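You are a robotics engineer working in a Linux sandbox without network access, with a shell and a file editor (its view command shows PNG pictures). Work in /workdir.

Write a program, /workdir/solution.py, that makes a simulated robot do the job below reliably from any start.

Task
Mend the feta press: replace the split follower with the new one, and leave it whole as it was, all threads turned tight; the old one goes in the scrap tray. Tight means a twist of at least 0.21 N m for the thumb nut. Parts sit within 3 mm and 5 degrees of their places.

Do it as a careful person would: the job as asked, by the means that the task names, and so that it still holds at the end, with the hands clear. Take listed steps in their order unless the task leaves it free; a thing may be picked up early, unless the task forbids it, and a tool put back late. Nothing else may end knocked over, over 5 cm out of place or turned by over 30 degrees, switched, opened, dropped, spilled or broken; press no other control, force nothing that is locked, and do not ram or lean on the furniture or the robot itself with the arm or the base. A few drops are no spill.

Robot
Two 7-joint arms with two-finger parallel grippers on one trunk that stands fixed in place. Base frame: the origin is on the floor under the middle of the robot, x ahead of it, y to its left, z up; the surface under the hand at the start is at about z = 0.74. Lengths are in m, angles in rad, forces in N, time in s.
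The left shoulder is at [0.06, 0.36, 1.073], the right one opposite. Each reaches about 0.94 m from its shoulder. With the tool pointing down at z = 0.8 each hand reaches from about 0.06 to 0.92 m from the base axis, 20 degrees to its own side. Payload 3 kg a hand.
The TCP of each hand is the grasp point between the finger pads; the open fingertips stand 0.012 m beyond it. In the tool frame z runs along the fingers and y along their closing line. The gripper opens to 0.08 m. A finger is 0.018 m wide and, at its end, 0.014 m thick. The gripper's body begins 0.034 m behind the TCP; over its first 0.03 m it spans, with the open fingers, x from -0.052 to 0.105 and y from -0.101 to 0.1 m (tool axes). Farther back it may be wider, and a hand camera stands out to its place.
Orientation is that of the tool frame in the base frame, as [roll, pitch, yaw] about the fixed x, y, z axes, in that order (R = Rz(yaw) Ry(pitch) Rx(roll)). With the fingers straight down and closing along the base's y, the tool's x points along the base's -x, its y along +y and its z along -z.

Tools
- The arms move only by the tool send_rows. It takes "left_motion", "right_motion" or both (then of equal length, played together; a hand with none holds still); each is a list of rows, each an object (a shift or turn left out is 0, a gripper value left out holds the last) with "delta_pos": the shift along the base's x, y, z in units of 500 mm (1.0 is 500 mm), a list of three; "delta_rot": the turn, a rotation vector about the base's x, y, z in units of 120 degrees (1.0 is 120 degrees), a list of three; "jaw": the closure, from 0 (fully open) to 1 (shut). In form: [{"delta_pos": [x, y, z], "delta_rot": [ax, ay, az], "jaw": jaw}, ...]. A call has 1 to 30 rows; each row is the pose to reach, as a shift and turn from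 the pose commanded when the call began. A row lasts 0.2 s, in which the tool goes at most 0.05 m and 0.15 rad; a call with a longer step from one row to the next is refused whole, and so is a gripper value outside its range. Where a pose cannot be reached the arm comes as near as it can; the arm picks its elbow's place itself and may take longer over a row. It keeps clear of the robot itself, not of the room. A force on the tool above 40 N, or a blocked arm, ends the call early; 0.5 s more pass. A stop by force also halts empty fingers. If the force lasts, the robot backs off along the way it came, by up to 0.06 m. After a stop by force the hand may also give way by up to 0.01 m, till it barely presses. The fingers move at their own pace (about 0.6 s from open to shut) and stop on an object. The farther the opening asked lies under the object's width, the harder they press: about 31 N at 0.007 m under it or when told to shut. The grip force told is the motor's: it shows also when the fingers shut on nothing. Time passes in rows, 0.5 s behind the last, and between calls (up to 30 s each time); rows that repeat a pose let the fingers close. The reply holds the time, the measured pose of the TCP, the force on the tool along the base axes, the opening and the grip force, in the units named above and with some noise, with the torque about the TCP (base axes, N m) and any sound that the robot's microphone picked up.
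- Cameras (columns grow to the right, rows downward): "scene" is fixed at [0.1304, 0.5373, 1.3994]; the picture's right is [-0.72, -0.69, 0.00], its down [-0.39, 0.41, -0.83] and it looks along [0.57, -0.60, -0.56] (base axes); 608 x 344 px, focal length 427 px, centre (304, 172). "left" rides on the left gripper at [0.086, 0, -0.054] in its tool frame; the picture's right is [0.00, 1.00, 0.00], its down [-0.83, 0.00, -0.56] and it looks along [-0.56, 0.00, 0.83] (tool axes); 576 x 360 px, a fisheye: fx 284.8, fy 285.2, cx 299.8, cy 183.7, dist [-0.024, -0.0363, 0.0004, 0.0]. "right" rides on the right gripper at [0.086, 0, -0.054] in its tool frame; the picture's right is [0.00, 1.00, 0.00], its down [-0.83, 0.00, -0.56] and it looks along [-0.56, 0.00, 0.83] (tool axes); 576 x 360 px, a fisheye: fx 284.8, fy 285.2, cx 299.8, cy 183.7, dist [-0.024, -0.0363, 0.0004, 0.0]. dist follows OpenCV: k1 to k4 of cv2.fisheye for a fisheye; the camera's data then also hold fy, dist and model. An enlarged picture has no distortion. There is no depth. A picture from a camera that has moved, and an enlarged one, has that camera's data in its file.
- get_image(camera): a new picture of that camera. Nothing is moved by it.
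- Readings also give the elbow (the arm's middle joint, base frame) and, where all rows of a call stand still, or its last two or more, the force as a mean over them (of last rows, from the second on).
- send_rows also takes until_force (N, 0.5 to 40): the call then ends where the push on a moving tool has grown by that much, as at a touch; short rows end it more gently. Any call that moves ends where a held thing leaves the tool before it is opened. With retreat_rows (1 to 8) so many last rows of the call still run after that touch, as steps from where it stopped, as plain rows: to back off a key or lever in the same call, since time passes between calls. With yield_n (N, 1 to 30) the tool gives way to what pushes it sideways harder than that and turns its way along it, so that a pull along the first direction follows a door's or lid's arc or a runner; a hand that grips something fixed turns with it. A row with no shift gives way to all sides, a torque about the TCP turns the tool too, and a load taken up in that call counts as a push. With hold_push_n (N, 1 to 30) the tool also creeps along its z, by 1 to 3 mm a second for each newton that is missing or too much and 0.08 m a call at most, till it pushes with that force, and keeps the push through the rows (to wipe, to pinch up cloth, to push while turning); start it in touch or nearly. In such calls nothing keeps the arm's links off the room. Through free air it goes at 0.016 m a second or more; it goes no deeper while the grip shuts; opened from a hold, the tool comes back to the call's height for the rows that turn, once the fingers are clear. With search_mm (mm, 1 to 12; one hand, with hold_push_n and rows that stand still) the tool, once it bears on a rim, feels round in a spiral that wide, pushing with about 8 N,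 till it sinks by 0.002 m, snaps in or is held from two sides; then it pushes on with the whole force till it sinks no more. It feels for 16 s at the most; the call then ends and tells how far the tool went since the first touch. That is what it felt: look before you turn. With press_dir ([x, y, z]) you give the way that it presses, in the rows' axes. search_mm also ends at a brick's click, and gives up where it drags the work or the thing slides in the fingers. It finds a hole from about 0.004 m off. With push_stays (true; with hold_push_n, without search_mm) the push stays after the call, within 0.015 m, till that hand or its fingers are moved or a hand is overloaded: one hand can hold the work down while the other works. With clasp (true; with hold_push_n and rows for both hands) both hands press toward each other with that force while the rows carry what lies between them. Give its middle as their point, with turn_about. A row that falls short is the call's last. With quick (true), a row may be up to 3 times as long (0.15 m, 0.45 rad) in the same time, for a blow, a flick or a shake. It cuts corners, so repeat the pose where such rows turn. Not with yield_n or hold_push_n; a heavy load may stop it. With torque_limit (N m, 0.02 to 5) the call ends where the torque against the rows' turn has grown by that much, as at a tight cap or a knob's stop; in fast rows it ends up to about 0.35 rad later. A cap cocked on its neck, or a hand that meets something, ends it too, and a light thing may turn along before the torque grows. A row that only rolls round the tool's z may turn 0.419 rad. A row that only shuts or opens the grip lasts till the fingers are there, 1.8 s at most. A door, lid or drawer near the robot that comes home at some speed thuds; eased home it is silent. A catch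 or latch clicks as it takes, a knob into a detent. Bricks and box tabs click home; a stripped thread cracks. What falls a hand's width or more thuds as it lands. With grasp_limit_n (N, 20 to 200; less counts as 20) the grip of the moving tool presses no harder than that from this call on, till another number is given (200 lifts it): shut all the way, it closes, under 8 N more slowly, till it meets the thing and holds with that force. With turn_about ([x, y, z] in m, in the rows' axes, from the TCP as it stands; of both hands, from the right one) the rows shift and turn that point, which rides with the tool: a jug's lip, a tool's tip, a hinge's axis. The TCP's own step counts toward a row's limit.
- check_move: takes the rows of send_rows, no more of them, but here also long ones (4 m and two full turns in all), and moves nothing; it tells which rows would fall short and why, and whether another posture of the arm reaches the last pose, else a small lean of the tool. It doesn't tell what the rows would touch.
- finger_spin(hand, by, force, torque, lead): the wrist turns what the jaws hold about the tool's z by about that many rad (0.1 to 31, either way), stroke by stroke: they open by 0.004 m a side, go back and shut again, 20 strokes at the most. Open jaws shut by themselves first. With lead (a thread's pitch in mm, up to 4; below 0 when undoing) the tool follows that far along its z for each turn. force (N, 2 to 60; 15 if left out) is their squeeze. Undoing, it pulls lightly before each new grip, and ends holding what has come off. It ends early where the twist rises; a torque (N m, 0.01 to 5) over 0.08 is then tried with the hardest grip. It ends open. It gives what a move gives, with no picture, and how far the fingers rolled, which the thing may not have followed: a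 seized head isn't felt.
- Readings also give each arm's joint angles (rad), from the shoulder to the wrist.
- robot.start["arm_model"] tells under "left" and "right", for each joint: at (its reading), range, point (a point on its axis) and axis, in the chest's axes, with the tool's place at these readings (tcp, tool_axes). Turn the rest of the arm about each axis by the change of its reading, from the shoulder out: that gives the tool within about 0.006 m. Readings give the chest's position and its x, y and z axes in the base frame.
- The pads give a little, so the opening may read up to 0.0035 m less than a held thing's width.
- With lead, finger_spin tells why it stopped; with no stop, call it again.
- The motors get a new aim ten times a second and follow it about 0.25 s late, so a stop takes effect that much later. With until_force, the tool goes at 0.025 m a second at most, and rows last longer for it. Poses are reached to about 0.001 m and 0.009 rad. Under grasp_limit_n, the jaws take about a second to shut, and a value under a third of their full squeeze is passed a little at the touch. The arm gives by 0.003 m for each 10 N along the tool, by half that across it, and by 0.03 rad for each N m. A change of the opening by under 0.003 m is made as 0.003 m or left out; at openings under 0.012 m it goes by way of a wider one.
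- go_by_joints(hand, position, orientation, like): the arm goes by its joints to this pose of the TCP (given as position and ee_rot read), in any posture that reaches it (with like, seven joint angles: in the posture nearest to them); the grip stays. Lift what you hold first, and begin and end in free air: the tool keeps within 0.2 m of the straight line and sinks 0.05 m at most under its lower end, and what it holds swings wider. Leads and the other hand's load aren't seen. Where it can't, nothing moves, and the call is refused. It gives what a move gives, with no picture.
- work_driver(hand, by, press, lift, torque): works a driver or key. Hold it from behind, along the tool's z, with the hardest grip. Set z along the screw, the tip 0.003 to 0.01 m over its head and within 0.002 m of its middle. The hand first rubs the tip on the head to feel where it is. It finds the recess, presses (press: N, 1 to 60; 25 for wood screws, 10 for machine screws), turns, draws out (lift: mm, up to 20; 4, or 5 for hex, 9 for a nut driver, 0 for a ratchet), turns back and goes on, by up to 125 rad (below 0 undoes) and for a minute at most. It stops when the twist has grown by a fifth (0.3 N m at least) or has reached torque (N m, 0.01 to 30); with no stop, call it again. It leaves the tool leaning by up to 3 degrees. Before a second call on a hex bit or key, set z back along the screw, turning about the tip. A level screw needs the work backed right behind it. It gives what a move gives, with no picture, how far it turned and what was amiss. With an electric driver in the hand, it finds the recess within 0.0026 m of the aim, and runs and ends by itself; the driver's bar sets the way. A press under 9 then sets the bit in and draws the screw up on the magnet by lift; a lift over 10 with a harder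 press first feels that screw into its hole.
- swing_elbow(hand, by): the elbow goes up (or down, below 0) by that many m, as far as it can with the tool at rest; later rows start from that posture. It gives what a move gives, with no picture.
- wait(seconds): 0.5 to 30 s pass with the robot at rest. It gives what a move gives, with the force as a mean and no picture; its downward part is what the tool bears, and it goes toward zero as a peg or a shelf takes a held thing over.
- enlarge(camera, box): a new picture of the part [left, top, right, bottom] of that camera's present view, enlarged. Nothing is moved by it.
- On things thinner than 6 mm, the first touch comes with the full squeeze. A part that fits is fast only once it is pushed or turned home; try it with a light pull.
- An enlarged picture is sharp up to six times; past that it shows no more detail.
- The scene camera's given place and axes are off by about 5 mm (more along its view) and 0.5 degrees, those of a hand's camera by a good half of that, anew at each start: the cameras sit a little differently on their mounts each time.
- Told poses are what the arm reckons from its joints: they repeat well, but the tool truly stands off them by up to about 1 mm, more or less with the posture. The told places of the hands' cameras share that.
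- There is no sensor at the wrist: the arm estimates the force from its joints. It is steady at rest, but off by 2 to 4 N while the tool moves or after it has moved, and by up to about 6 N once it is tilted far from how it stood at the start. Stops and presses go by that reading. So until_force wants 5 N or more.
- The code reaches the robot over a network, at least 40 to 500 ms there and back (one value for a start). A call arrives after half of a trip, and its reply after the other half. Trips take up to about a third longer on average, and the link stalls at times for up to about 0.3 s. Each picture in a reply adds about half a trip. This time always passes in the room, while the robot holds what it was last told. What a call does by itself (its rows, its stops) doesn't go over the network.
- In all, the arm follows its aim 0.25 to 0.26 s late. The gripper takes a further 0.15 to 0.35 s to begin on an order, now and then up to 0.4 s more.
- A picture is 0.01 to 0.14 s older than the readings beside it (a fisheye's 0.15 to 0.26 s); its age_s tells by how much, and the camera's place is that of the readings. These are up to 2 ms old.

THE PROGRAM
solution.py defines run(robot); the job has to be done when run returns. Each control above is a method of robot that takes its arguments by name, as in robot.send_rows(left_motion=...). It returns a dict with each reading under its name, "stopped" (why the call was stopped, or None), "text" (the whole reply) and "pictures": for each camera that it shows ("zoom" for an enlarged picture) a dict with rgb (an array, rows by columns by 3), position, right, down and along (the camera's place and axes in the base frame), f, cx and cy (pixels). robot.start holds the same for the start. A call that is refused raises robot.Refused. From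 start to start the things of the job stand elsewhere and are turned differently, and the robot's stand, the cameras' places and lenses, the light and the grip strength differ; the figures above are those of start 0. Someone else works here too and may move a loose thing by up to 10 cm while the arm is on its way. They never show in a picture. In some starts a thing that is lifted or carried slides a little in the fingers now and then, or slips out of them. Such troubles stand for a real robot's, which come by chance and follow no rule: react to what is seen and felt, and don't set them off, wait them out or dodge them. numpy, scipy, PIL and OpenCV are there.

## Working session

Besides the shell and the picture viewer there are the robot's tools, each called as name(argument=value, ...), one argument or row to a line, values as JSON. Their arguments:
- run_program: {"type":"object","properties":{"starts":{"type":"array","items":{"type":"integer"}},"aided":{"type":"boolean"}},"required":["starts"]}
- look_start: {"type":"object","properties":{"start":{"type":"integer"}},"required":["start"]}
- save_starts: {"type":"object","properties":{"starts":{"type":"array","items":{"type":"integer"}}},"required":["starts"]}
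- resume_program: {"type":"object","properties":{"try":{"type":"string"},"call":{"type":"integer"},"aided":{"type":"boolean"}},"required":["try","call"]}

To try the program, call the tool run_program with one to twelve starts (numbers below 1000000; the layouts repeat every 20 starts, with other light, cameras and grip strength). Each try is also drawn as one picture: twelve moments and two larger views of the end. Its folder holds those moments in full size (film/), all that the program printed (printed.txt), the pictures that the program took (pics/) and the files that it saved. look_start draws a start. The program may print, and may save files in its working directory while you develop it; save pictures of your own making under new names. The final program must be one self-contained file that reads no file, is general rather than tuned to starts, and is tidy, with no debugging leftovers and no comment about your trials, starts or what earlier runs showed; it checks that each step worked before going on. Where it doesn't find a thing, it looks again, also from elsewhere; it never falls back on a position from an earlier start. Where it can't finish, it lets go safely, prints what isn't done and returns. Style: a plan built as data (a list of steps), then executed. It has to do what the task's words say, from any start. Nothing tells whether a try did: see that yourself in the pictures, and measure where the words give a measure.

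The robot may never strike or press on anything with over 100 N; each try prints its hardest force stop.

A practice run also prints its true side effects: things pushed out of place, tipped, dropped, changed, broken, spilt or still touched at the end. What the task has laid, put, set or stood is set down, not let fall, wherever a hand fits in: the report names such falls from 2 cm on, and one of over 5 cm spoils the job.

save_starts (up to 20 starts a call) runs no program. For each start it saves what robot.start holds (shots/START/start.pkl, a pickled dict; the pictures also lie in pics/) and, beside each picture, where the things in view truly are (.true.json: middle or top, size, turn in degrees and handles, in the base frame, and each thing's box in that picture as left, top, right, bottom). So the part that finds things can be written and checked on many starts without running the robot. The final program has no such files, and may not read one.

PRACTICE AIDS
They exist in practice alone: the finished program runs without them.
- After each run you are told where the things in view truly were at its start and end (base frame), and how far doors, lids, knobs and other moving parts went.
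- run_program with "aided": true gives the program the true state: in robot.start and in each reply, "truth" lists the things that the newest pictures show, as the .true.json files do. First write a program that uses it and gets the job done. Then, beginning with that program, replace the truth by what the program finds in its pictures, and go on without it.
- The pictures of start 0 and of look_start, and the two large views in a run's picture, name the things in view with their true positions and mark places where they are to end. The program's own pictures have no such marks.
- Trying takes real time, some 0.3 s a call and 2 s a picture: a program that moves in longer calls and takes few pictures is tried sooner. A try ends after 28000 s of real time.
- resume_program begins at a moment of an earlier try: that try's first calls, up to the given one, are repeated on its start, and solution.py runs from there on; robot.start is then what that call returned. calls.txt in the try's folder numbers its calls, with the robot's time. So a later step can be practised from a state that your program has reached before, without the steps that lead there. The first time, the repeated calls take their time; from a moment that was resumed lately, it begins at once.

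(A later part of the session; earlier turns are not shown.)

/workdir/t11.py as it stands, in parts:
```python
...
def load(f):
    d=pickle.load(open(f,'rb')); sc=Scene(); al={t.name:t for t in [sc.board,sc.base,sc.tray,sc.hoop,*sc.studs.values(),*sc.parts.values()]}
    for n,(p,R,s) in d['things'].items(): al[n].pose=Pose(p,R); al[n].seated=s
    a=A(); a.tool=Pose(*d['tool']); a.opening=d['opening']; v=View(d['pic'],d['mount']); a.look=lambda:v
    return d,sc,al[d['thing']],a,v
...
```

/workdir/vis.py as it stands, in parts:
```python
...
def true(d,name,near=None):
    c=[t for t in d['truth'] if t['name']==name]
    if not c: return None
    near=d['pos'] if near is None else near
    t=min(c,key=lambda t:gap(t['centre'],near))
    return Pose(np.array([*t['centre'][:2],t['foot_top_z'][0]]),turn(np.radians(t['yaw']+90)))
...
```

```bash
cd /workdir && for s in 102 103 104 105 106 107 108 109; do f=runs/016_start$s/log.txt; n=$(grep -n "DROP" $f | tail -1 | cut -d: -f1); echo "== $s"; tail -n +$n $f | cut -c1-175 | head -${N:-22}; done
```

```text
== 102
 824.1 DROP crossbar [529.3, 43.1, 959.7]
 824.1    HEARD ['heard: thud']
 825.3   #495 l n0 o40 [529.3, 43.1, 959.7] y-1.62 e [-0.3, 0.1, -0.3] F [-0.1, -0.7, 0.9] Tz 0.1 w39.4 j7 -0.98 
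 827.7 TROUBLE Trouble('the crossbar has slipped from the left hand') 
 827.7 STEP recover
 830.6   #499 l n2 o43 [529.2, 43.1, 959.7] y-1.62 e [-0.4, 0.1, -0.3] F [0.0, -0.8, 0.9] Tz 0.1 w43.4 j7 -0.98 
 834.4   #500 l n13 o80 [468.2, 43.4, 1015.1] y0.00 e [-0.6, -0.1, 0.1] F [-1.8, -0.1, 1.0] Tz 0.04 w80.0 j7 0.65 
 834.4  GAUGE 135_l_crossbar OK 0.96/0.79 w0.25 [508.8, 55.1, 739.4] d [0.9, 0.9, -0.6] yaw 3.1 tilt 0.7  TRUE d[-0.3, 0.1, -0.6] tilt 0
 834.4  SEEK 134_l_seek_crossbar True [508.8, 55.1, 739.4] cpu 11.5
 847.5   #503 l n3  [478.6, 55.0, 963.2] y0.00 e [-0.1, -0.1, 0.2] F [-1.4, 0.1, 0.6] Tz 0.11 w80.0 j7 0.65 
 847.5  GAUGE 136_l_crossbar OK 0.96/0.79 w0.25 [508.9, 54.6, 739.2] d [0.2, -0.5, -0.8] yaw 3.1 tilt 0.9  TRUE d[-0.2, -0.4, -0.8] tilt 0
 852.2   #505 l n12 o52 [508.3, 54.2, 955.0] y-1.52 e [-0.4, -0.4, -0.0] F [-1.4, 1.1, 0.4] Tz 0.03 w52.1 j7 -0.87 
 857.3   #506 l n22  [508.6, 54.6, 845.3] y-1.52 e [-0.1, 0.0, 0.2] F [-1.7, 0.7, -0.3] Tz 0.11 w52.1 j7 -0.82 
 860.1   #507 l n11  [508.4, 54.6, 795.2] y-1.52 e [-0.3, 0.0, 0.0] F [-1.1, 0.6, -0.7] Tz 0.0 w52.1 j7 -0.79 
 860.1  GAUGE 137_l_crossbar OK 0.96/0.80 w0.26 [508.1, 54.5, 739.4] d [-0.9, -0.1, 0.2] yaw 3.1 tilt 0.5  TRUE d[-1.0, -0.6, -0.6] tilt 0
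 863.0   #509 l n9  [508.2, 54.2, 760.9] y-1.51 e [0.0, 0.0, 0.0] F [-1.1, 0.1, 0.4] Tz 0.0 w52.1 j7 -0.77 STOP stopped in row 9 (left hand): the force on the tool changed by 
 864.1   #510 l n2  [508.0, 54.5, 790.9] y-1.51 e [-0.2, 0.3, 0.0] F [-0.4, 0.8, 0.2] Tz -0.02 w52.1 j7 -0.78 
 866.7   #511 l n6  [507.6, 54.5, 955.1] y-1.51 e [-0.6, 0.3, 0.1] F [0.0, -0.5, -0.6] Tz 0.04 w52.1 j7 -0.88 
 868.6   #512 l n5 o52 [508.0, 54.7, 955.2] y-1.52 e [-0.0, 0.4, 0.2] F [0.2, 1.0, -0.2] Tz 0.14 w52.1 j7 -0.58 
 873.6   #513 l n22  [507.9, 54.6, 845.0] y-1.52 e [-0.1, 0.3, -0.2] F [-0.3, 0.4, 0.6] Tz 0.06 w52.1 j7 -0.48 
 876.5   #514 l n11  [508.0, 54.5, 795.7] y-1.52 e [-0.0, 0.2, 0.3] F [-0.4, 0.0, -0.4] Tz 0.0 w52.1 j7 -0.44 
 876.5  GAUGE 138_l_crossbar OK 0.98/0.78 w0.27 [508.1, 54.5, 739.2] d [0.1, 0.1, -0.1] yaw 3.2 tilt 0.1  TRUE d[-0.9, -0.5, -0.8] tilt 0
== 103
 601.9 DROP new follower [663.9, -25.4, 1020.9]
 603.5   #323 r n0 o38 [663.6, -25.6, 1020.8] y0.57 e [-0.1, 0.7, -0.2] F [-1.1, -1.2, -0.6] Tz 0.14 w37.4 j7 0.19 
 606.6 TROUBLE Trouble('the new follower has slipped from the right hand') 
 606.6 STEP recover
 610.0   #327 r n2 o43 [663.6, -25.7, 1020.7] y0.57 e [-0.1, 0.6, -0.3] F [-1.2, -1.2, -0.8] Tz 0.16 w42.6 j7 0.19 
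 612.1   #328 r n6  [651.5, 50.0, 962.7] y0.00 e [0.2, 1.0, -0.3] F [-0.7, -0.4, -0.9] Tz 0.01 w42.6 j7 0.84 
 612.1  GAUGE 085_r_new_follower FAIL 0.21/0.12 w0.05 [643.6, 51.9, 769.0] d [-7.7, 2.9, 0.0] yaw -10.0 tilt 0.0  TRUE d[-132.4, 192.9, 38.0] tilt 123
 615.2   #330 r n4 o80 [603.1, -24.8, 1014.9] y0.00 e [-0.2, 0.8, -0.1] F [-1.1, 0.7, 0.8] Tz 0.03 w79.6 j7 0.75 
 615.2  GAUGE 087_r_new_follower FAIL 0.27/0.17 w0.23 [604.3, -31.0, 812.5] d [-2.7, -44.6, 43.5] yaw -91.6 tilt 90.9  TRUE d[-171.6, 155.0, 35.8] tilt 123
 615.2  SEEK 086_r_seek_new_follower False  cpu 5.9
 626.0   #333 r n13 o80 [665.3, -85.5, 1015.1] y1.60 e [0.2, 0.1, 0.1] F [-0.1, 0.1, -1.3] Tz 0.04 w79.6 j7 -0.87 
 626.0  SEEK 088_r_seek_new_follower False  cpu 4.7
 636.2   #335 r n19 o80 [626.5, 21.7, 1015.2] y-0.90 e [0.5, 0.3, 0.2] F [0.4, 0.1, 0.4] Tz 0.06 w79.6 j7 1.66 
 636.2  SEEK 089_r_seek_new_follower False  cpu 5.9
 648.3   #337 r n22 o80 [701.8, -21.5, 1015.0] y2.16 e [-0.2, 0.7, -0.0] F [-1.7, -0.3, 1.2] Tz -0.07 w79.6 j7 -1.36 
 650.6   #338 r n7  [722.8, -33.8, 1014.9] y3.00 e [0.1, 0.3, -0.1] F [0.1, -1.3, -0.3] Tz 0.12 w79.6 j7 -2.21 
 650.6  SEEK 090_r_seek_new_follower False  cpu 5.9
 662.9   #340 r n23 o80 [603.6, 135.0, 1014.7] y0.00 e [0.3, 0.6, -0.3] F [0.0, -1.1, 0.1] Tz -0.02 w79.6 j7 0.95 
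 662.9  GAUGE 092_r_new_follower FAIL 0.27/0.12 w0.17 [688.5, 121.8, 812.5] d [6.6, 43.2, 43.5] yaw 89.7 tilt 90.6  TRUE d[-87.6, 217.9, 36.1] tilt 123
 662.9  SEEK 091_r_seek_new_follower False  cpu 6.7
 673.8   #343 r n9 o80 [603.5, -185.2, 1015.0] y0.00 e [0.2, 0.4, -0.0] F [0.2, 0.3, 0.9] Tz 0.08 w79.6 j7 0.40 
 673.8  GAUGE 094_r_new_follower FAIL 0.25/0.14 w0.22 [749.8, -154.9, 783.5] d [-42.2, 4.3, 43.5] yaw 175.8 tilt 90.5  TRUE d[18.7, -15.7, 7.1] tilt 123
== 104
 474.4 DROP split follower [676.7, 131.6, 1020.5]
 474.4    HEARD ['heard: thud']
 475.8   #320 l n0 o37 [676.7, 131.5, 1020.5] y-0.17 e [-0.1, -0.2, -0.5] F [1.3, -1.4, -0.3] Tz 0.0 w37.3 j7 0.27 
 478.0 TROUBLE Trouble('the split follower has slipped from the left hand') 
 478.0 STEP recover
 480.8   #324 l n2 o43 [676.7, 131.5, 1020.5] y-0.17 e [-0.1, -0.2, -0.5] F [1.5, -1.6, -0.3] Tz -0.01 w42.6 j7 0.27 
 482.6   #325 l n3 o80 [616.9, 131.6, 1015.0] y0.00 e [-0.4, 0.4, -0.0] F [0.3, -0.5, 1.2] Tz -0.04 w79.5 j7 0.45 
 482.6  GAUGE 085_l_split_follower FAIL 0.21/0.12 w0.03 [599.8, 46.3, 812.4] d [-21.1, 18.6, 43.4] yaw -49.2 tilt 89.7  TRUE d[-158.0, -60.2, 37.7] tilt 121
 482.6  GAUGE 086_l_split_follower FAIL 0.24/0.10 w0.03 [605.5, 49.9, 812.5] d [-28.0, 39.3, 43.5] yaw 108.2 tilt 90.5  TRUE d[-167.8, -66.2, 37.1] tilt 121
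 482.6  GAUGE 087_l_split_follower FAIL 0.24/0.19 w0.15 [812.8, 78.1, 783.4] d [-1.0, -50.0, 43.4] yaw 70.9 tilt 89.4  TRUE d[39.9, 46.1, 8.9] tilt 121
 482.6  GAUGE 088_l_split_follower FAIL 0.21/0.13 w0.03 [598.5, 47.6, 812.5] d [-9.0, 57.2, 43.5] yaw 124.4 tilt 90.5  TRUE d[-170.8, -66.8, 37.2] tilt 121
 482.6  SEEK 084_l_seek_split_follower False  cpu 6.7
 493.1   #331 l n13 o80 [679.7, 191.4, 1015.0] y-1.60 e [0.6, 0.2, -0.0] F [0.2, -1.1, -0.4] Tz -0.15 w79.5 j7 -1.22 
 493.1  GAUGE 090_l_split_follower FAIL 0.24/0.18 w0.13 [780.1, 102.6, 783.5] d [-19.8, 33.2, 43.5] yaw 132.4 tilt 91.4  TRUE d[22.1, -4.0, 7.4] tilt 121
 493.1  GAUGE 091_l_split_follower FAIL 0.40/0.28 w0.03 [639.0, 62.1, 812.5] d [9.1, 45.4, 43.5] yaw 74.5 tilt 92.0  TRUE d[-164.0, -54.7, 35.9] tilt 121
 493.1  GAUGE 092_l_split_follower FAIL 0.28/0.11 w0.04 [807.0, -61.3, 783.5] d [-0.8, -42.4, 43.5] yaw 87.5 tilt 89.6  TRUE d[19.2, -90.3, 8.8] tilt 121
 493.1  GAUGE 093_l_split_follower FAIL 0.34/0.13 w0.02 [675.6, 62.5, 812.5] d [38.0, -13.2, 43.5] yaw 175.0 tilt 89.6  TRUE d[-158.3, -9.2, 37.8] tilt 121
 493.1  SEEK 089_l_seek_split_follower False  cpu 9.6
 507.6   #337 l n19 o80 [640.0, 84.1, 1014.5] y0.90 e [-0.0, -0.1, -0.5] F [-0.2, -1.3, 0.1] Tz -0.04 w79.5 j7 1.39 
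 507.6  GAUGE 095_l_split_follower FAIL 0.28/0.12 w0.15 [734.0, 57.0, 783.5] d [-47.1, -9.4, 43.5] yaw 178.1 tilt 91.7  TRUE d[-10.0, -17.9, 7.1] tilt 121
 507.6  GAUGE 096_l_split_follower FAIL 0.18/0.07 w0.05 [592.6, 54.2, 812.5] d [-28.1, 33.5, 43.5] yaw 153.3 tilt 90.7  TRUE d[-155.4, -38.2, 36.9] tilt 121
 507.6  SEEK 094_l_seek_split_follower False  cpu 7.4
== 105
 639.3 DROP crossbar [580.3, -37.0, 960.1]
 640.9   #387 r n0 o39 [580.4, -37.1, 960.1] y1.76 e [-0.7, 0.0, 0.1] F [0.1, 0.5, 0.0] Tz 0.19 w39.2 j7 -0.90 
 643.4 TROUBLE Trouble('the crossbar has slipped from the right hand') 
 643.4 STEP recover
 646.5   #391 r n2 o43 [580.4, -37.1, 960.1] y1.76 e [-0.7, 0.0, 0.1] F [0.1, 0.5, 0.2] Tz 0.18 w43.1 j7 -0.90 
 650.0   #392 r n14  [578.2, -39.5, 963.4] y0.00 e [-0.1, -0.1, 0.4] F [1.0, 0.4, 1.7] Tz 0.2 w43.1 j7 0.73 
 650.0  GAUGE 096_r_crossbar FAIL 0.33/0.07 w0.08 [572.4, -35.5, 857.6] d [-5.9, 3.9, -1.4] yaw 11.7 tilt 0.6  TRUE d[-8.5, 2.4, -49.4] tilt 0
 652.4   #394 r n3 o80 [520.7, -37.0, 1015.5] y0.00 e [-0.4, 0.1, 0.5] F [-0.6, 0.4, -0.4] Tz 0.21 w80.1 j7 0.68 
 652.4  SEEK 097_r_seek_crossbar False  cpu 7.1
 663.4   #396 r n13 o80 [582.9, -96.8, 1015.4] y1.60 e [0.0, 0.2, 0.4] F [-1.7, -0.6, 0.1] Tz 0.14 w80.1 j7 -0.99 
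 663.4  SEEK 098_r_seek_crossbar False  cpu 8.5
 676.9   #398 r n19 o80 [543.3, 9.8, 1015.6] y-0.90 e [-0.5, -0.1, 0.6] F [0.2, -0.1, 0.4] Tz 0.18 w80.1 j7 1.67 
 676.9  GAUGE 100_r_crossbar FAIL 0.32/0.18 w0.23 [593.6, 53.4, 769.0] d [0.7, 0.1, 0.0] yaw -76.7 tilt 0.5  TRUE d[12.5, 91.5, -138.0] tilt 0
 676.9  SEEK 099_r_seek_crossbar False  cpu 9.3
 692.0   #401 r n22 o80 [619.0, -33.6, 1015.3] y2.16 e [-0.8, 0.0, 0.3] F [-2.4, 0.6, 1.7] Tz 0.15 w80.1 j7 -1.35 
 694.0   #402 r n7  [640.7, -46.3, 1015.4] y3.00 e [0.2, -0.8, 0.4] F [0.6, 0.1, 0.8] Tz 0.15 w80.1 j7 -2.15 
 694.0  SEEK 101_r_seek_crossbar False  cpu 8.9
 708.7   #404 r n23 o80 [521.4, 123.1, 1015.4] y0.00 e [0.3, 0.2, 0.4] F [-0.1, -0.9, 0.8] Tz 0.15 w80.1 j7 0.99 
 708.7  SEEK 102_r_seek_crossbar False  cpu 9.0
 720.8   #406 r n9 o80 [521.1, -197.3, 1015.1] y0.00 e [-0.0, -0.2, 0.1] F [-0.2, -0.2, 1.1] Tz 0.27 w80.1 j7 0.29 
 720.8  GAUGE 104_r_crossbar FAIL 0.38/0.19 w0.17 [527.6, -55.6, 769.0] d [-0.5, 9.2, -0.0] yaw 11.2 tilt 0.5  TRUE d[-53.4, -17.7, -138.0] tilt 0
 720.8  GAUGE 105_r_crossbar FAIL 0.41/0.21 w0.24 [556.9, -133.1, 768.9] d [0.3, 0.4, -0.1] yaw 104.0 tilt 2.4  TRUE d[-23.8, -95.3, -138.1] tilt 0
== 106
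 579.5 DROP split follower [610.8, 78.3, 1021.1]
 579.5    HEARD ['heard: thud']
 581.1   #348 l n0 o37 [610.7, 78.2, 1020.8] y0.67 e [0.0, -0.3, -0.2] F [0.2, -3.4, 0.0] Tz 0.03 w37.4 j7 1.24 
 583.6 TROUBLE Trouble('the split follower has slipped from the left hand') 
 583.6 STEP recover
 586.4   #352 l n2 o43 [610.8, 78.2, 1020.8] y0.67 e [0.1, -0.3, -0.2] F [-0.1, -3.3, 0.0] Tz 0.03 w42.8 j7 1.24 
 588.3   #353 l n6  [605.3, 66.3, 962.9] y0.00 e [-0.0, -0.3, -0.1] F [0.5, 0.7, 0.7] Tz 0.13 w42.8 j7 0.66 
 588.3  GAUGE 091_l_split_follower FAIL 0.15/0.09 w0.09 [618.2, 68.3, 769.0] d [12.8, 1.6, 0.0] yaw -2.6 tilt 0.0  TRUE d[16.2, 13.3, -15.0] tilt 34
 590.5   #355 l n3 o80 [550.4, 78.2, 1015.4] y0.00 e [-0.5, -0.1, 0.4] F [2.0, -0.4, 1.7] Tz 0.0 w79.8 j7 0.59 
 590.5  GAUGE 093_l_split_follower FAIL 0.33/0.18 w0.19 [610.0, 136.8, 812.6] d [-30.1, 51.5, 43.6] yaw -66.0 tilt 89.6  TRUE d[25.8, 40.4, -16.1] tilt 34
 590.5  GAUGE 094_l_split_follower FAIL 0.41/0.24 w0.01 [749.7, 108.9, 783.5] d [4.9, -46.6, 43.5] yaw 95.4 tilt 88.6  TRUE d[145.1, 98.8, -44.5] tilt 34
 590.5  GAUGE 095_l_split_follower FAIL 0.33/0.12 w0.19 [611.2, 137.8, 812.5] d [-15.6, 54.2, 43.5] yaw 112.8 tilt 90.0  TRUE d[26.2, 41.1, -16.6] tilt 34
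 590.5  GAUGE 096_l_split_follower FAIL 0.37/0.20 w0.19 [608.9, 136.6, 812.5] d [-20.6, 40.5, 43.5] yaw -65.1 tilt 89.2  TRUE d[25.2, 40.5, -15.9] tilt 34
 590.5  GAUGE 097_l_split_follower FAIL 0.21/0.13 w0.03 [646.8, 140.0, 792.5] d [3.6, -29.9, 43.5] yaw 91.7 tilt 89.8  TRUE d[44.0, 130.0, -36.3] tilt 34
 590.5  GAUGE 098_l_split_follower FAIL 0.21/0.11 w0.10 [620.1, 59.8, 812.5] d [-31.1, 31.3, 43.5] yaw 135.8 tilt 90.7  TRUE d[50.3, -26.6, -17.0] tilt 34
 590.5  GAUGE 099_l_split_follower FAIL 0.38/0.22 w0.19 [609.0, 136.7, 812.5] d [-5.1, 36.1, 43.5] yaw -65.3 tilt 89.3  TRUE d[25.2, 40.5, -15.9] tilt 34
 590.5  SEEK 092_l_seek_split_follower False  cpu 8.6
 604.2   #364 l n13 o80 [612.8, 139.1, 1015.1] y-1.60 e [0.1, 0.9, 0.1] F [0.0, -3.8, 2.2] Tz -0.01 w79.8 j7 -1.08 
 604.2  GAUGE 101_l_split_follower FAIL 0.29/0.18 w0.08 [605.2, 76.8, 812.7] d [12.2, 46.9, 43.7] yaw 75.8 tilt 91.0  TRUE d[-0.5, -23.1, -17.1] tilt 34
 604.2  GAUGE 102_l_split_follower FAIL 0.36/0.15 w-0.05 [648.1, 200.9, 812.5] d [-5.0, 47.1, 43.5] yaw -89.6 tilt 89.7  TRUE d[46.5, 100.9, -16.2] tilt 34
 604.2  GAUGE 103_l_split_follower FAIL 0.30/0.15 w0.09 [644.6, 99.0, 812.6] d [29.6, 10.5, 43.6] yaw 179.9 tilt 89.8  TRUE d[-2.4, 45.2, -16.2] tilt 34
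 604.2  GAUGE 104_l_split_follower FAIL 0.30/0.20 w0.10 [611.4, 97.3, 812.5] d [7.0, 31.0, 43.5] yaw -156.5 tilt 89.8  TRUE d[-3.8, -0.8, -16.4] tilt 34
== 107
 591.0 DROP new follower [614.1, -138.3, 1021.3]
 593.0   #373 r n0 o37 [614.2, -138.2, 1020.9] y-0.30 e [-0.1, 0.4, -0.1] F [2.0, 2.9, -0.2] Tz -0.02 w37.6 j7 0.80 
 595.4 TROUBLE Trouble('the new follower has slipped from the right hand') 
 595.4 STEP recover
 598.2   #377 r n2 o43 [614.1, -138.7, 1021.1] y-0.30 e [-0.2, -0.1, 0.1] F [2.3, 2.8, -0.1] Tz -0.01 w43.2 j7 0.80 
 599.8   #378 r n4  [605.2, -51.3, 962.7] y0.00 e [-0.8, 0.6, -0.3] F [1.3, 1.8, -0.2] Tz -0.11 w43.2 j7 0.74 
 599.8  GAUGE 093_r_new_follower FAIL 0.16/0.10 w0.03 [603.9, -49.4, 769.0] d [-2.1, 2.6, 0.0] yaw 19.8 tilt 0.0  TRUE d[9.9, 116.6, 3.0] tilt 92
 602.4   #380 r n4 o80 [554.3, -137.3, 1014.8] y0.00 e [-0.5, 0.5, -0.2] F [2.5, 2.5, -0.3] Tz -0.03 w79.9 j7 0.46 
 602.4  GAUGE 095_r_new_follower FAIL 0.27/0.15 w0.18 [633.5, -138.8, 792.4] d [39.8, 27.2, 43.4] yaw 44.1 tilt 92.5  TRUE d[7.4, -4.3, -20.5] tilt 92
 602.4  GAUGE 096_r_new_follower OK 0.52/0.44 w0.18 [607.0, -155.6, 812.1] d [-33.0, -28.1, 43.1] yaw 36.1 tilt 89.1  TRUE d[47.6, 39.2, 1.8] tilt 92
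 602.4  SEEK 094_r_seek_new_follower True [607.0, -155.6, 812.1] cpu 6.9
 611.2   #384 r n3  [611.4, -126.4, 962.8] y0.00 e [-0.2, 0.4, -0.2] F [0.4, 2.0, 0.5] Tz -0.11 w79.9 j7 0.59 
 611.2  GAUGE 097_r_new_follower FAIL 0.46/0.26 w0.15 [656.6, -156.2, 812.6] d [15.0, -29.4, 43.6] yaw -101.5 tilt 90.0  TRUE d[63.9, 54.8, 1.5] tilt 92
 615.5   #386 r n13 o80 [616.3, -197.3, 1015.7] y1.60 e [-0.2, 0.5, 0.7] F [2.7, 2.7, -2.7] Tz -0.08 w79.9 j7 -1.13 
 615.5  GAUGE 099_r_new_follower FAIL 0.35/0.29 w0.17 [630.9, -129.7, 792.6] d [34.8, 37.8, 43.6] yaw 37.9 tilt 90.7  TRUE d[3.3, 6.4, -18.9] tilt 92
 615.5  GAUGE 100_r_new_follower FAIL 0.50/0.39 w0.18 [607.3, -156.2, 812.0] d [-35.0, -27.3, 43.0] yaw 36.9 tilt 89.1  TRUE d[47.6, 38.9, 1.7] tilt 92
 615.5  GAUGE 101_r_new_follower OK 0.60/0.33 w0.21 [548.3, -86.9, 812.7] d [-43.2, -14.2, 43.7] yaw 18.2 tilt 89.5  TRUE d[-3.3, 94.2, 2.0] tilt 92
 615.5  SEEK 098_r_seek_new_follower True [548.3, -86.9, 812.7] cpu 7.1
 624.9   #391 r n4  [591.3, -101.4, 962.6] y1.60 e [-0.2, 0.4, -0.4] F [2.2, 2.7, 1.6] Tz 0.11 w79.9 j7 -0.87 
 624.9  GAUGE 102_r_new_follower OK 0.51/0.17 w0.21 [544.8, -72.6, 812.5] d [-45.9, -0.7, 43.5] yaw -161.8 tilt 91.4  TRUE d[-6.8, 108.5, 0.4] tilt 92
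 630.4   #393 r n19 o80 [577.4, -90.5, 1015.3] y-0.90 e [-0.1, 0.3, 0.3] F [1.4, 2.8, 0.4] Tz -0.12 w79.9 j7 1.48 
 630.4  GAUGE 104_r_new_follower FAIL 0.38/0.31 w0.19 [631.3, -145.1, 792.9] d [36.4, 18.8, 43.9] yaw -141.9 tilt 87.0  TRUE d[3.0, -8.1, -15.8] tilt 92
== 108
 803.5 DROP crossbar [452.3, -35.0, 960.5]
 803.5    HEARD ['heard: thud']
 804.8   #456 r n0 o40 [452.7, -34.9, 960.1] y1.64 e [0.2, -0.0, 0.1] F [-0.2, 0.4, 0.2] Tz -0.04 w39.4 j7 -0.79 
 807.7 TROUBLE Trouble('the crossbar has slipped from the right hand') 
 807.7 STEP recover
 811.2   #460 r n2 o43 [452.6, -34.9, 960.1] y1.64 e [0.1, -0.0, 0.1] F [-0.4, 0.6, 0.0] Tz -0.04 w42.9 j7 -0.79 
 815.2   #461 r n13 o80 [393.3, -35.4, 1014.9] y0.00 e [0.2, -0.4, -0.1] F [0.6, -0.1, -1.2] Tz -0.03 w79.9 j7 0.33 
 815.2  GAUGE 120_r_crossbar FAIL 0.43/0.27 w0.23 [542.5, -51.7, 769.0] d [0.6, 9.6, -0.0] yaw 3.0 tilt 1.4  TRUE d[291.6, 1.4, 29.0] tilt 180
 815.2  SEEK 119_r_seek_crossbar False  cpu 11.3
 830.9   #464 r n13 o80 [454.9, -94.6, 1014.6] y1.60 e [0.0, 0.4, -0.4] F [-1.2, 0.2, 0.9] Tz 0.06 w79.9 j7 -1.20 
 830.9  GAUGE 122_r_crossbar OK 0.53/0.31 w0.22 [562.8, -142.1, 768.9] d [-0.7, 0.5, -0.1] yaw 93.2 tilt 1.9  TRUE d[311.9, -89.4, 28.9] tilt 180
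 830.9  SEEK 121_r_seek_crossbar True [562.8, -142.1, 768.9] cpu 10.1
 843.7   #467 r n5  [564.4, -172.3, 962.5] y1.60 e [0.7, 0.0, -0.5] F [0.0, -0.3, -1.1] Tz -0.02 w79.9 j7 -1.12 
 843.7  GAUGE 123_r_crossbar FAIL 0.43/0.25 w0.23 [567.1, -147.0, 769.0] d [4.2, -4.7, 0.0] yaw 93.4 tilt 3.0  TRUE d[316.1, -94.4, 29.0] tilt 180
 849.0   #469 r n19 o80 [415.7, 12.6, 1014.6] y-0.90 e [-0.1, 0.6, -0.4] F [0.9, -0.7, 0.2] Tz -0.13 w79.9 j7 1.67 
 849.0  GAUGE 125_r_crossbar FAIL 0.40/0.24 w0.22 [546.5, -47.8, 768.7] d [1.7, 4.7, -0.3] yaw 4.0 tilt 3.8  TRUE d[295.1, 4.8, 28.7] tilt 180
 849.0  GAUGE 126_r_crossbar FAIL 0.32/0.15 w0.17 [548.3, 29.9, 769.0] d [-0.9, -0.1, -0.0] yaw -88.1 tilt 1.1  TRUE d[297.3, 83.1, 29.0] tilt 180
 849.0  SEEK 124_r_seek_crossbar False  cpu 12.2
 867.8   #473 r n22 o80 [492.0, -32.1, 1014.4] y2.16 e [0.2, -0.5, -0.6] F [-1.9, 1.8, -0.4] Tz -0.15 w79.9 j7 -1.45 
 870.0   #474 r n7  [513.0, -43.1, 1014.5] y3.00 e [0.5, 0.4, -0.5] F [-1.1, 0.6, -0.2] Tz -0.02 w79.9 j7 -2.27 
 870.0  SEEK 127_r_seek_crossbar False  cpu 10.6
 886.6   #476 r n23 o80 [393.5, 125.6, 1014.7] y0.00 e [0.4, 0.6, -0.3] F [1.1, -1.0, -1.3] Tz -0.05 w79.9 j7 1.11 
== 109
 619.7 DROP new follower [632.2, -97.1, 1021.3]
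 619.7    HEARD ['heard: thud']
 621.0   #395 r n0 o37 [632.2, -97.4, 1021.4] y0.38 e [0.4, -0.3, 0.4] F [-0.1, 0.1, 0.4] Tz 0.09 w37.4 j7 0.25 
 623.4 TROUBLE Trouble('the new follower has slipped from the right hand') 
 623.4 STEP recover
 626.5   #399 r n2 o43 [632.2, -97.4, 1021.3] y0.38 e [0.4, -0.3, 0.3] F [0.0, 0.1, 0.4] Tz 0.1 w42.8 j7 0.25 
 628.0   #400 r n4  [606.7, -23.5, 962.8] y0.00 e [0.2, -0.2, -0.2] F [0.2, -0.3, -0.4] Tz 0.07 w42.8 j7 0.79 
 628.0  GAUGE 097_r_new_follower FAIL 0.12/0.08 w0.09 [603.2, -22.3, 769.0] d [-3.3, 1.0, 0.0] yaw 5.1 tilt 0.0  TRUE d[-162.8, 300.7, 38.0] tilt 107
 630.5   #402 r n4 o80 [572.4, -97.3, 1015.2] y0.00 e [0.3, -0.1, 0.2] F [-0.1, 0.4, 1.2] Tz 0.04 w79.9 j7 0.59 
 630.5  SEEK 098_r_seek_new_follower False  cpu 4.2
 638.4   #404 r n13 o80 [634.6, -157.2, 1015.3] y1.60 e [0.7, -0.1, 0.3] F [-1.3, 0.5, 0.1] Tz 0.11 w79.9 j7 -1.02 
 638.4  SEEK 099_r_seek_new_follower False  cpu 4.5
 647.8   #406 r n19 o80 [595.4, -49.9, 1015.1] y-0.90 e [0.6, 0.3, 0.1] F [-0.4, 0.4, 1.5] Tz 0.08 w79.9 j7 1.56 
 647.8  SEEK 100_r_seek_new_follower False  cpu 5.9
 659.2   #408 r n22 o80 [671.7, -93.6, 1015.2] y2.16 e [0.9, 0.1, 0.2] F [-0.6, 0.3, 0.6] Tz 0.19 w79.9 j7 -1.42 
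 661.3   #409 r n7  [692.4, -105.8, 1015.1] y3.00 e [0.9, -0.2, 0.1] F [-1.0, 0.4, 1.3] Tz 0.18 w79.9 j7 -2.24 
 661.3  GAUGE 102_r_new_follower FAIL 0.38/0.27 w0.17 [571.3, -92.8, 792.5] d [-16.6, 43.7, 43.5] yaw -90.5 tilt 89.3  TRUE d[-195.1, 185.2, 17.1] tilt 107
 661.3  GAUGE 103_r_new_follower OK 0.51/0.19 w0.22 [651.2, -122.7, 812.5] d [1.1, -58.0, 43.5] yaw -89.4 tilt 91.0  TRUE d[-115.2, 245.3, 35.7] tilt 107
 661.3  SEEK 101_r_seek_new_follower False  cpu 6.8
 674.4   #413 r n23 o80 [572.7, 63.1, 1015.1] y0.00 e [0.6, 0.3, 0.1] F [-0.7, 0.0, 0.8] Tz 0.05 w79.9 j7 0.89 
 674.4  SEEK 104_r_seek_new_follower False  cpu 6.3
 683.8   #415 r n10 o80 [572.5, -257.1, 1015.0] y0.00 e [0.4, 0.1, -0.0] F [0.4, -0.3, 1.3] Tz 0.02 w79.9 j7 0.20 
```

```bash
cd /workdir && cat m.py; ls runs/016_start103/film | head -20; cat runs/016_start103/calls.txt | sed -n '380,384p' | cut -c1-200
```

```text
import sys,cv2,numpy as np
out=sys.argv[1]; cols=int(sys.argv[2]); sz=int(sys.argv[3])
ims=[]
for n in sys.argv[4:]:
    i=cv2.imread(n)
    s=sz/i.shape[1]
    i=cv2.resize(i,None,fx=s,fy=s,interpolation=cv2.INTER_AREA if s<1 else cv2.INTER_CUBIC)
    cv2.putText(i,n.split('/')[-1][:-4],(4,16),0,0.55,(0,255,255),1)
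    ims.append(i)
H=max(i.shape[0] for i in ims)
ims=[cv2.copyMakeBorder(i,0,H-i.shape[0],0,sz-i.shape[1],0) for i in ims]
while len(ims)%cols: ims.append(ims[0]*0)
cv2.imwrite('/workdir/v/'+out+'.png',np.vstack([np.hstack(ims[i:i+cols]) for i in range(0,len(ims),cols)]))
00_0s.png
01_59s.png
02_113s.png
03_183s.png
04_284s.png
05_442s.png
06_684s.png
07_853s.png
08_1056s.png
09_1302s.png
10_1606s.png
11_1951s.png
380 781.9 s enlarge
381 784.1 s send_rows
382 784.5 s get_image
383 792.5 s enlarge
384 797.0 s send_rows
```

```bash
cd /workdir && R=runs/016_start; python3 m.py a 3 560 ${R}102/137_l_crossbar.jpg ${R}103/093_r_seek_new_follower.jpg ${R}104/084_l_seek_split_follower.jpg ${R}105/097_r_seek_crossbar.jpg ${R}106/092_l_seek_split_follower.jpg ${R}107/094_r_seek_new_follower.jpg ${R}108/119_r_seek_crossbar.jpg ${R}109/107_r_seek_new_follower.jpg ${R}108/121_r_seek_crossbar.jpg 2>&1 || ls ${R}109 | grep seek
```

```text
(no output)
```

View /workdir/v/a.png

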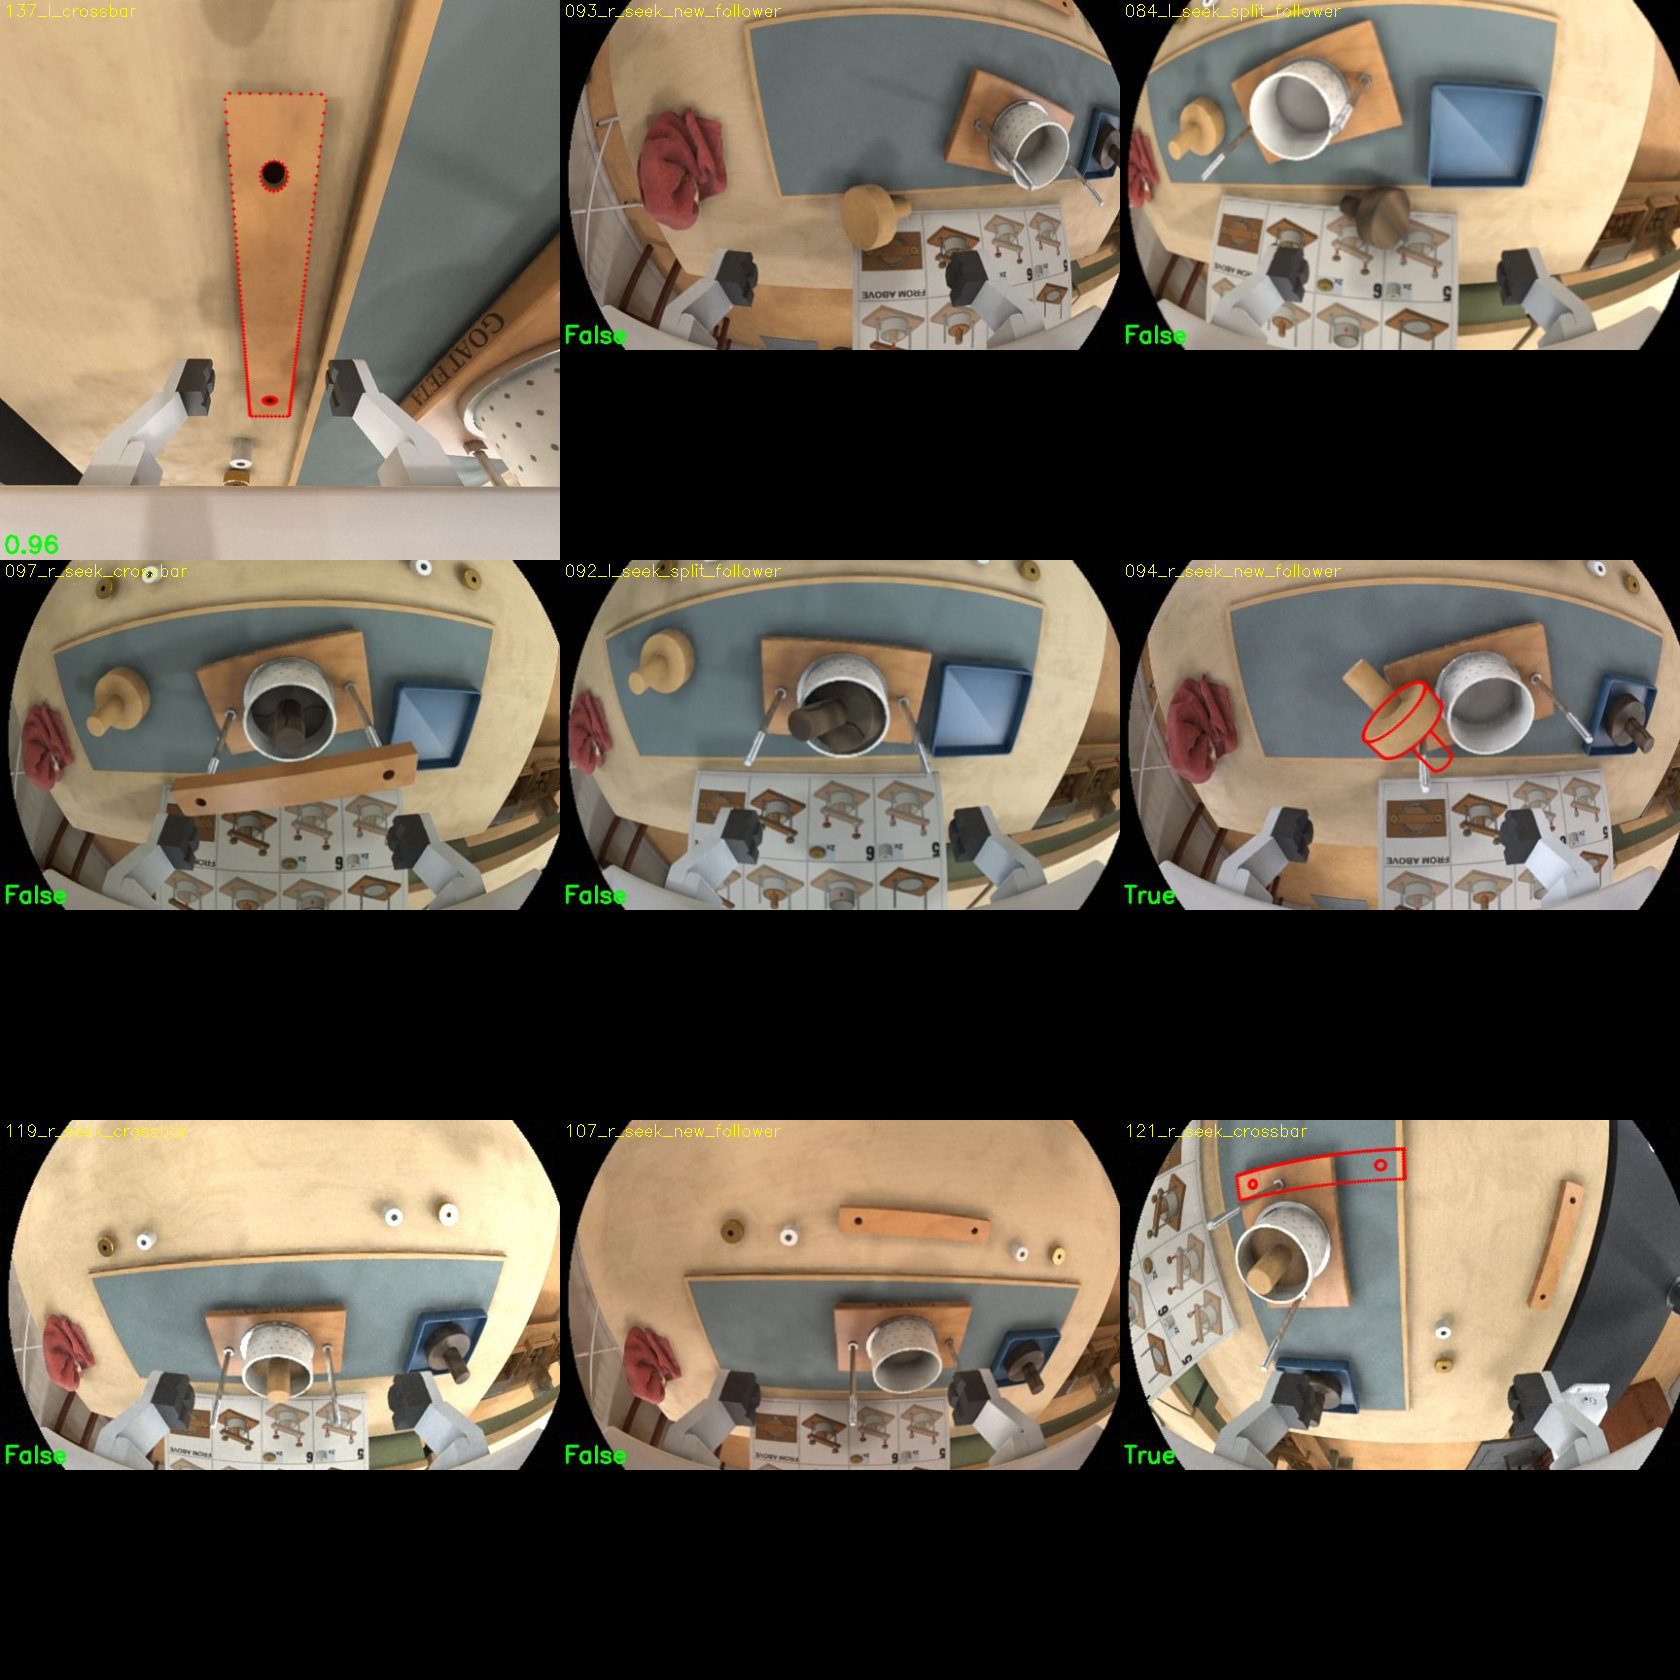

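```bash
cd /workdir && for s in 106 107 108 109; do f=runs/016_start$s/log.txt; echo "== $s"; grep -B2 "TROUBLE.*was stopped" $f | grep -v "^--\|TROUBLE" | cut -c1-140 | head -${N:-9}; done; grep -h "UNWIND" runs/016*/log.txt | head -5; python3 - <<'E'
import pickle
for s in range(0,20,1):
    import json
    T=json.load(open(f'/workdir/shots/{s}/pics/000_scene.true.json')) if 0 else None
E
ls shots/0 shots/0/pics | head -20
```

```text
== 106
 725.4   #423 r n6  [545.9, -175.8, 1021.1] y-0.10 e [-0.8, 0.1, 0.1] F [1.7, 0.3, -0.5] Tz 0.16 w29.3 j7 0.42 
 728.8   #424 r n15  [342.3, 252.8, 1021.1] y-0.01 e [0.0, 0.0, 0.0] F [1.1, -1.6, -0.6] Tz 0.02 w29.3 j7 1.47 STOP the hand fell short of i
 734.3  UNWIND [419.7, -460.7, 1050.3] [-0.131, -0.524, -0.136, 2.642, -0.08, 1.018, -0.209]
 738.9   #428 r n21  [319.0, 251.1, 1023.3] y0.00 e [0.0, 0.0, 0.0] F [0.2, 0.7, 1.6] Tz 0.13 w29.3 j7 1.38 STOP the hand fell short of its 
 744.6  UNWIND [420.7, -459.7, 1049.9] [-0.136, -0.518, -0.127, 2.639, -0.075, 1.021, -0.204]
 750.0   #432 r n21  [317.8, 249.5, 1024.5] y0.00 e [0.0, 0.0, 0.0] F [-0.9, 0.0, 2.2] Tz 0.11 w29.3 j7 1.38 STOP the hand fell short of its
 756.1  UNWIND [420.2, -460.8, 1049.9] [-0.138, -0.518, -0.129, 2.639, -0.075, 1.021, -0.208]
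 760.8   #436 r n21  [318.2, 250.9, 1024.3] y0.00 e [0.0, 0.0, 0.0] F [0.9, 0.5, 0.1] Tz 0.06 w29.3 j7 1.38 STOP the hand fell short of its 
 766.5  UNWIND [420.7, -460.0, 1050.4] [-0.134, -0.52, -0.131, 2.639, -0.073, 1.019, -0.208]
== 107
 760.8   #439 l n6  [636.1, 219.5, 1021.2] y0.00 e [-0.5, 0.2, 0.2] F [-1.2, 0.2, -1.2] Tz -0.08 w29.4 j7 0.26 
 764.4   #440 l n18  [361.7, -258.4, 1020.6] y-0.00 e [0.0, 0.0, 0.0] F [-0.3, 1.1, 0.1] Tz 0.11 w29.4 j7 1.25 STOP the hand fell short of i
 770.5  UNWIND [420.2, 460.2, 1050.1] [-0.133, -0.518, -0.133, 2.637, -0.079, 1.025, -0.206]
 775.2   #444 l n22  [325.7, -258.9, 1022.9] y0.00 e [0.0, 0.0, 0.0] F [-0.7, 1.5, -0.5] Tz -0.09 w29.4 j7 1.37 STOP the hand fell short of 
 781.0  UNWIND [420.9, 459.6, 1049.5] [-0.136, -0.518, -0.129, 2.639, -0.072, 1.019, -0.213]
 786.4   #448 l n22  [325.4, -255.6, 1025.3] y0.00 e [0.0, 0.0, 0.0] F [1.1, 1.6, -0.8] Tz -0.06 w29.4 j7 1.38 STOP the hand fell short of i
 792.4  UNWIND [420.4, 460.2, 1050.2] [-0.138, -0.52, -0.127, 2.639, -0.075, 1.023, -0.211]
 797.8   #452 l n22  [325.9, -257.2, 1024.5] y0.00 e [0.0, 0.0, 0.0] F [-0.8, -0.1, 0.1] Tz -0.13 w29.4 j7 1.37 STOP the hand fell short of 
 803.0  UNWIND [420.0, 461.0, 1049.8] [-0.138, -0.522, -0.129, 2.641, -0.077, 1.018, -0.209]
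== 108
 953.2  GAUGE 139_r_crossbar FAIL 0.34/0.14 w0.20 [560.9, -140.3, 768.9] d [-3.2, 3.4, -0.1] yaw 92.9 tilt 1.4  TRUE d[310.0, -87.3, 28.9] t
 957.1   #495 r n13 o80 [401.9, 263.0, 1010.9] y-0.00 e [0.0, 0.0, 0.0] F [1.6, -11.5, -0.2] Tz -0.29 w79.9 j7 1.27 STOP the hand fell short
1106.4  GAUGE 159_r_crossbar FAIL 0.34/0.15 w0.20 [561.0, -140.5, 768.9] d [-3.0, 3.2, -0.1] yaw 93.0 tilt 1.3  TRUE d[310.2, -87.5, 28.9] t
1110.5   #532 r n13 o80 [400.5, 262.4, 1012.8] y-0.01 e [0.0, 0.0, 0.0] F [0.2, 0.3, -0.6] Tz -0.08 w79.9 j7 1.21 STOP stopped in row 14 (ri
1247.2  GAUGE 177_r_crossbar FAIL 0.33/0.14 w0.20 [561.0, -140.4, 768.9] d [-2.9, 3.3, -0.1] yaw 92.9 tilt 1.3  TRUE d[310.2, -87.4, 28.9] t
1251.2   #564 r n13 o80 [400.8, 261.4, 1012.6] y-0.00 e [0.0, 0.0, 0.0] F [-0.8, -0.1, -0.4] Tz 0.01 w79.9 j7 1.15 STOP stopped in row 14 (r
1388.5  GAUGE 197_r_crossbar FAIL 0.35/0.16 w0.20 [561.2, -140.5, 768.9] d [-2.7, 3.0, -0.1] yaw 93.0 tilt 1.4  TRUE d[310.4, -87.5, 28.9] t
1392.5   #599 r n13 o80 [398.5, 270.4, 1012.2] y0.00 e [0.0, 0.0, 0.0] F [1.8, -4.1, -0.6] Tz -0.1 w79.9 j7 1.09 STOP the hand fell short of
1539.0  GAUGE 214_r_crossbar FAIL 0.33/0.16 w0.20 [560.9, -140.1, 768.9] d [-3.2, 3.7, -0.1] yaw -87.1 tilt 1.2  TRUE d[310.0, -87.1, 28.9] 
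== 109
 783.8   #452 l n6  [683.4, 239.6, 1021.6] y0.00 e [-0.5, -0.1, 0.6] F [-2.1, -2.8, -0.1] Tz 0.05 w29.2 j7 0.28 
 787.5   #453 l n17  [375.3, -259.1, 1020.7] y0.00 e [0.0, 0.0, 0.0] F [-0.6, -1.0, -0.3] Tz -0.05 w29.2 j7 1.29 STOP the hand fell short of
 794.3  UNWIND [420.0, 460.1, 1050.4] [0.592, -0.738, -0.796, 2.609, -0.552, 1.162, 0.185]
 799.0   #457 l n21  [351.7, -256.2, 1022.6] y-0.00 e [0.0, 0.0, 0.0] F [-1.1, -2.1, -0.2] Tz -0.12 w29.2 j7 1.08 STOP the hand fell short o
 804.3  UNWIND [419.6, 460.0, 1050.0] [0.59, -0.74, -0.792, 2.613, -0.555, 1.159, 0.192]
 809.0   #461 l n21  [353.0, -257.4, 1022.7] y-0.01 e [0.0, 0.0, 0.0] F [-1.8, -1.6, -1.4] Tz 0.08 w29.2 j7 1.07 STOP the hand fell short of
 815.0  UNWIND [420.0, 460.2, 1049.9] [0.59, -0.737, -0.796, 2.609, -0.55, 1.159, 0.185]
 819.7   #465 l n21  [352.2, -256.1, 1023.1] y0.00 e [0.0, 0.0, 0.0] F [-0.4, -1.5, -1.1] Tz -0.03 w29.2 j7 1.09 STOP the hand fell short of
 825.1  UNWIND [419.9, 460.4, 1049.4] [0.592, -0.74, -0.798, 2.613, -0.557, 1.157, 0.19]
 734.3  UNWIND [419.7, -460.7, 1050.3] [-0.131, -0.524, -0.136, 2.642, -0.08, 1.018, -0.209]
 744.6  UNWIND [420.7, -459.7, 1049.9] [-0.136, -0.518, -0.127, 2.639, -0.075, 1.021, -0.204]
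 756.1  UNWIND [420.2, -460.8, 1049.9] [-0.138, -0.518, -0.129, 2.639, -0.075, 1.021, -0.208]
 766.5  UNWIND [420.7, -460.0, 1050.4] [-0.134, -0.52, -0.131, 2.639, -0.073, 1.019, -0.208]
 777.2  UNWIND [420.2, -460.5, 1050.2] [-0.14, -0.522, -0.126, 2.641, -0.075, 1.018, -0.209]
shots/0:
pics
start.pkl

shots/0/pics:
000_left.json
000_left.png
000_left.true.json
000_right.json
000_right.png
000_right.true.json
000_scene.json
000_scene.png
000_scene.true.json
```

```bash
cd /workdir && for f in runs/014*/log.txt; do grep -H -B1 "slipped" $f | cut -c1-150 | sed 's/runs.014_//;s/.log.txt//'; grep -A14 "slipped" $f | grep "GAUGE.*OK" | head -1 | cut -c1-140; done; python3 - <<'E'
import pickle
d=pickle.load(open('/workdir/runs/016_start103/093_r_seek_new_follower.pkl','rb'))
for t in d['truth']: print({k:v for k,v in t.items() if k not in('box','boxes')} if t['name'] in('new follower','press leaflet') else t['name'])
E
```

```text
start26- 542.1   #357 l n0 o0 [331.2, 30.1, 756.2] y-1.53 e [0.2, -0.2, 0.1] F [-0.8, -0.9, 0.5] Tz -0.16 w31.1 j7 -0.03 
start26: 543.5 TROUBLE Trouble('the crossbar has slipped from the left hand') 
--
start26- 583.6    HEARD ['heard: thud']
start26: 585.6 TROUBLE Trouble('the crossbar has slipped from the left hand') 
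 550.9  GAUGE 095_l_crossbar OK 0.95/0.79 w0.25 [332.3, 31.4, 739.3] d [1.3, 0.5, -0.7] yaw 2.6 tilt 0.6  
start32- 222.5    HEARD ['heard: thud']
start32: 228.1 TROUBLE Trouble('the left nut has slipped from the left hand') 
 233.6  GAUGE 041_l_left_nut OK 0.75/0.63 w0.28 [356.2, 376.8, 740.0] d [1.0, 0.4, 0.0] yaw 179.7 tilt 0.3  
start33- 405.4    HEARD ['heard: thud']
start33: 407.0 TROUBLE Trouble('the right spacer has slipped from the left hand') 
 417.2  GAUGE 061_r_right_spacer OK 0.96/0.87 w0.04 [439.7, -9.5, 739.6] d [0.8, 0.6, -0.4] yaw 1.2 tilt 0.4  
start40- 451.1   #296 l n0 o0 [637.1, -41.0, 846.9] y-1.00 e [0.3, -0.5, -0.1] F [-0.1, -0.7, 0.0] Tz 0.16 w29.3 j7 -0.14 
start40: 453.2 TROUBLE Trouble('the split follower has slipped from the left hand') 
 463.0  GAUGE 078_r_split_follower OK 0.63/0.31 w0.11 [636.8, -42.3, 769.0] d [0.3, -1.9, 0.0] yaw -9.8 tilt 0.0  
start41- 237.5    HEARD ['heard: thud']
start41: 239.7 TROUBLE Trouble('the left nut has slipped from the left hand') 
 250.4  GAUGE 044_l_left_nut OK 0.72/0.53 w0.25 [559.1, 255.1, 765.1] d [4.4, -3.5, 16.1] yaw -48.9 tilt 90.0  
press base
cheese hoop
{'name': 'new follower', 'centre': [0.776, -0.141, 0.776], 'size': [0.087, 0.087, 0.09], 'yaw': -21.0, 'tilt': 123, 'foot_top_z': [0.711, 0.842]}
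crossbar
nylon spacer
nylon spacer
thumb nut
thumb nut
split follower
feta scrap
press board
red t-shirt
{'name': 'press leaflet', 'centre': [0.895, 0.026, 0.873], 'size': [0.42, 0.193, 0.265], 'yaw': -90.0, 'tilt': 0, 'foot_top_z': [0.74, 1.005]}
scrap tray
```

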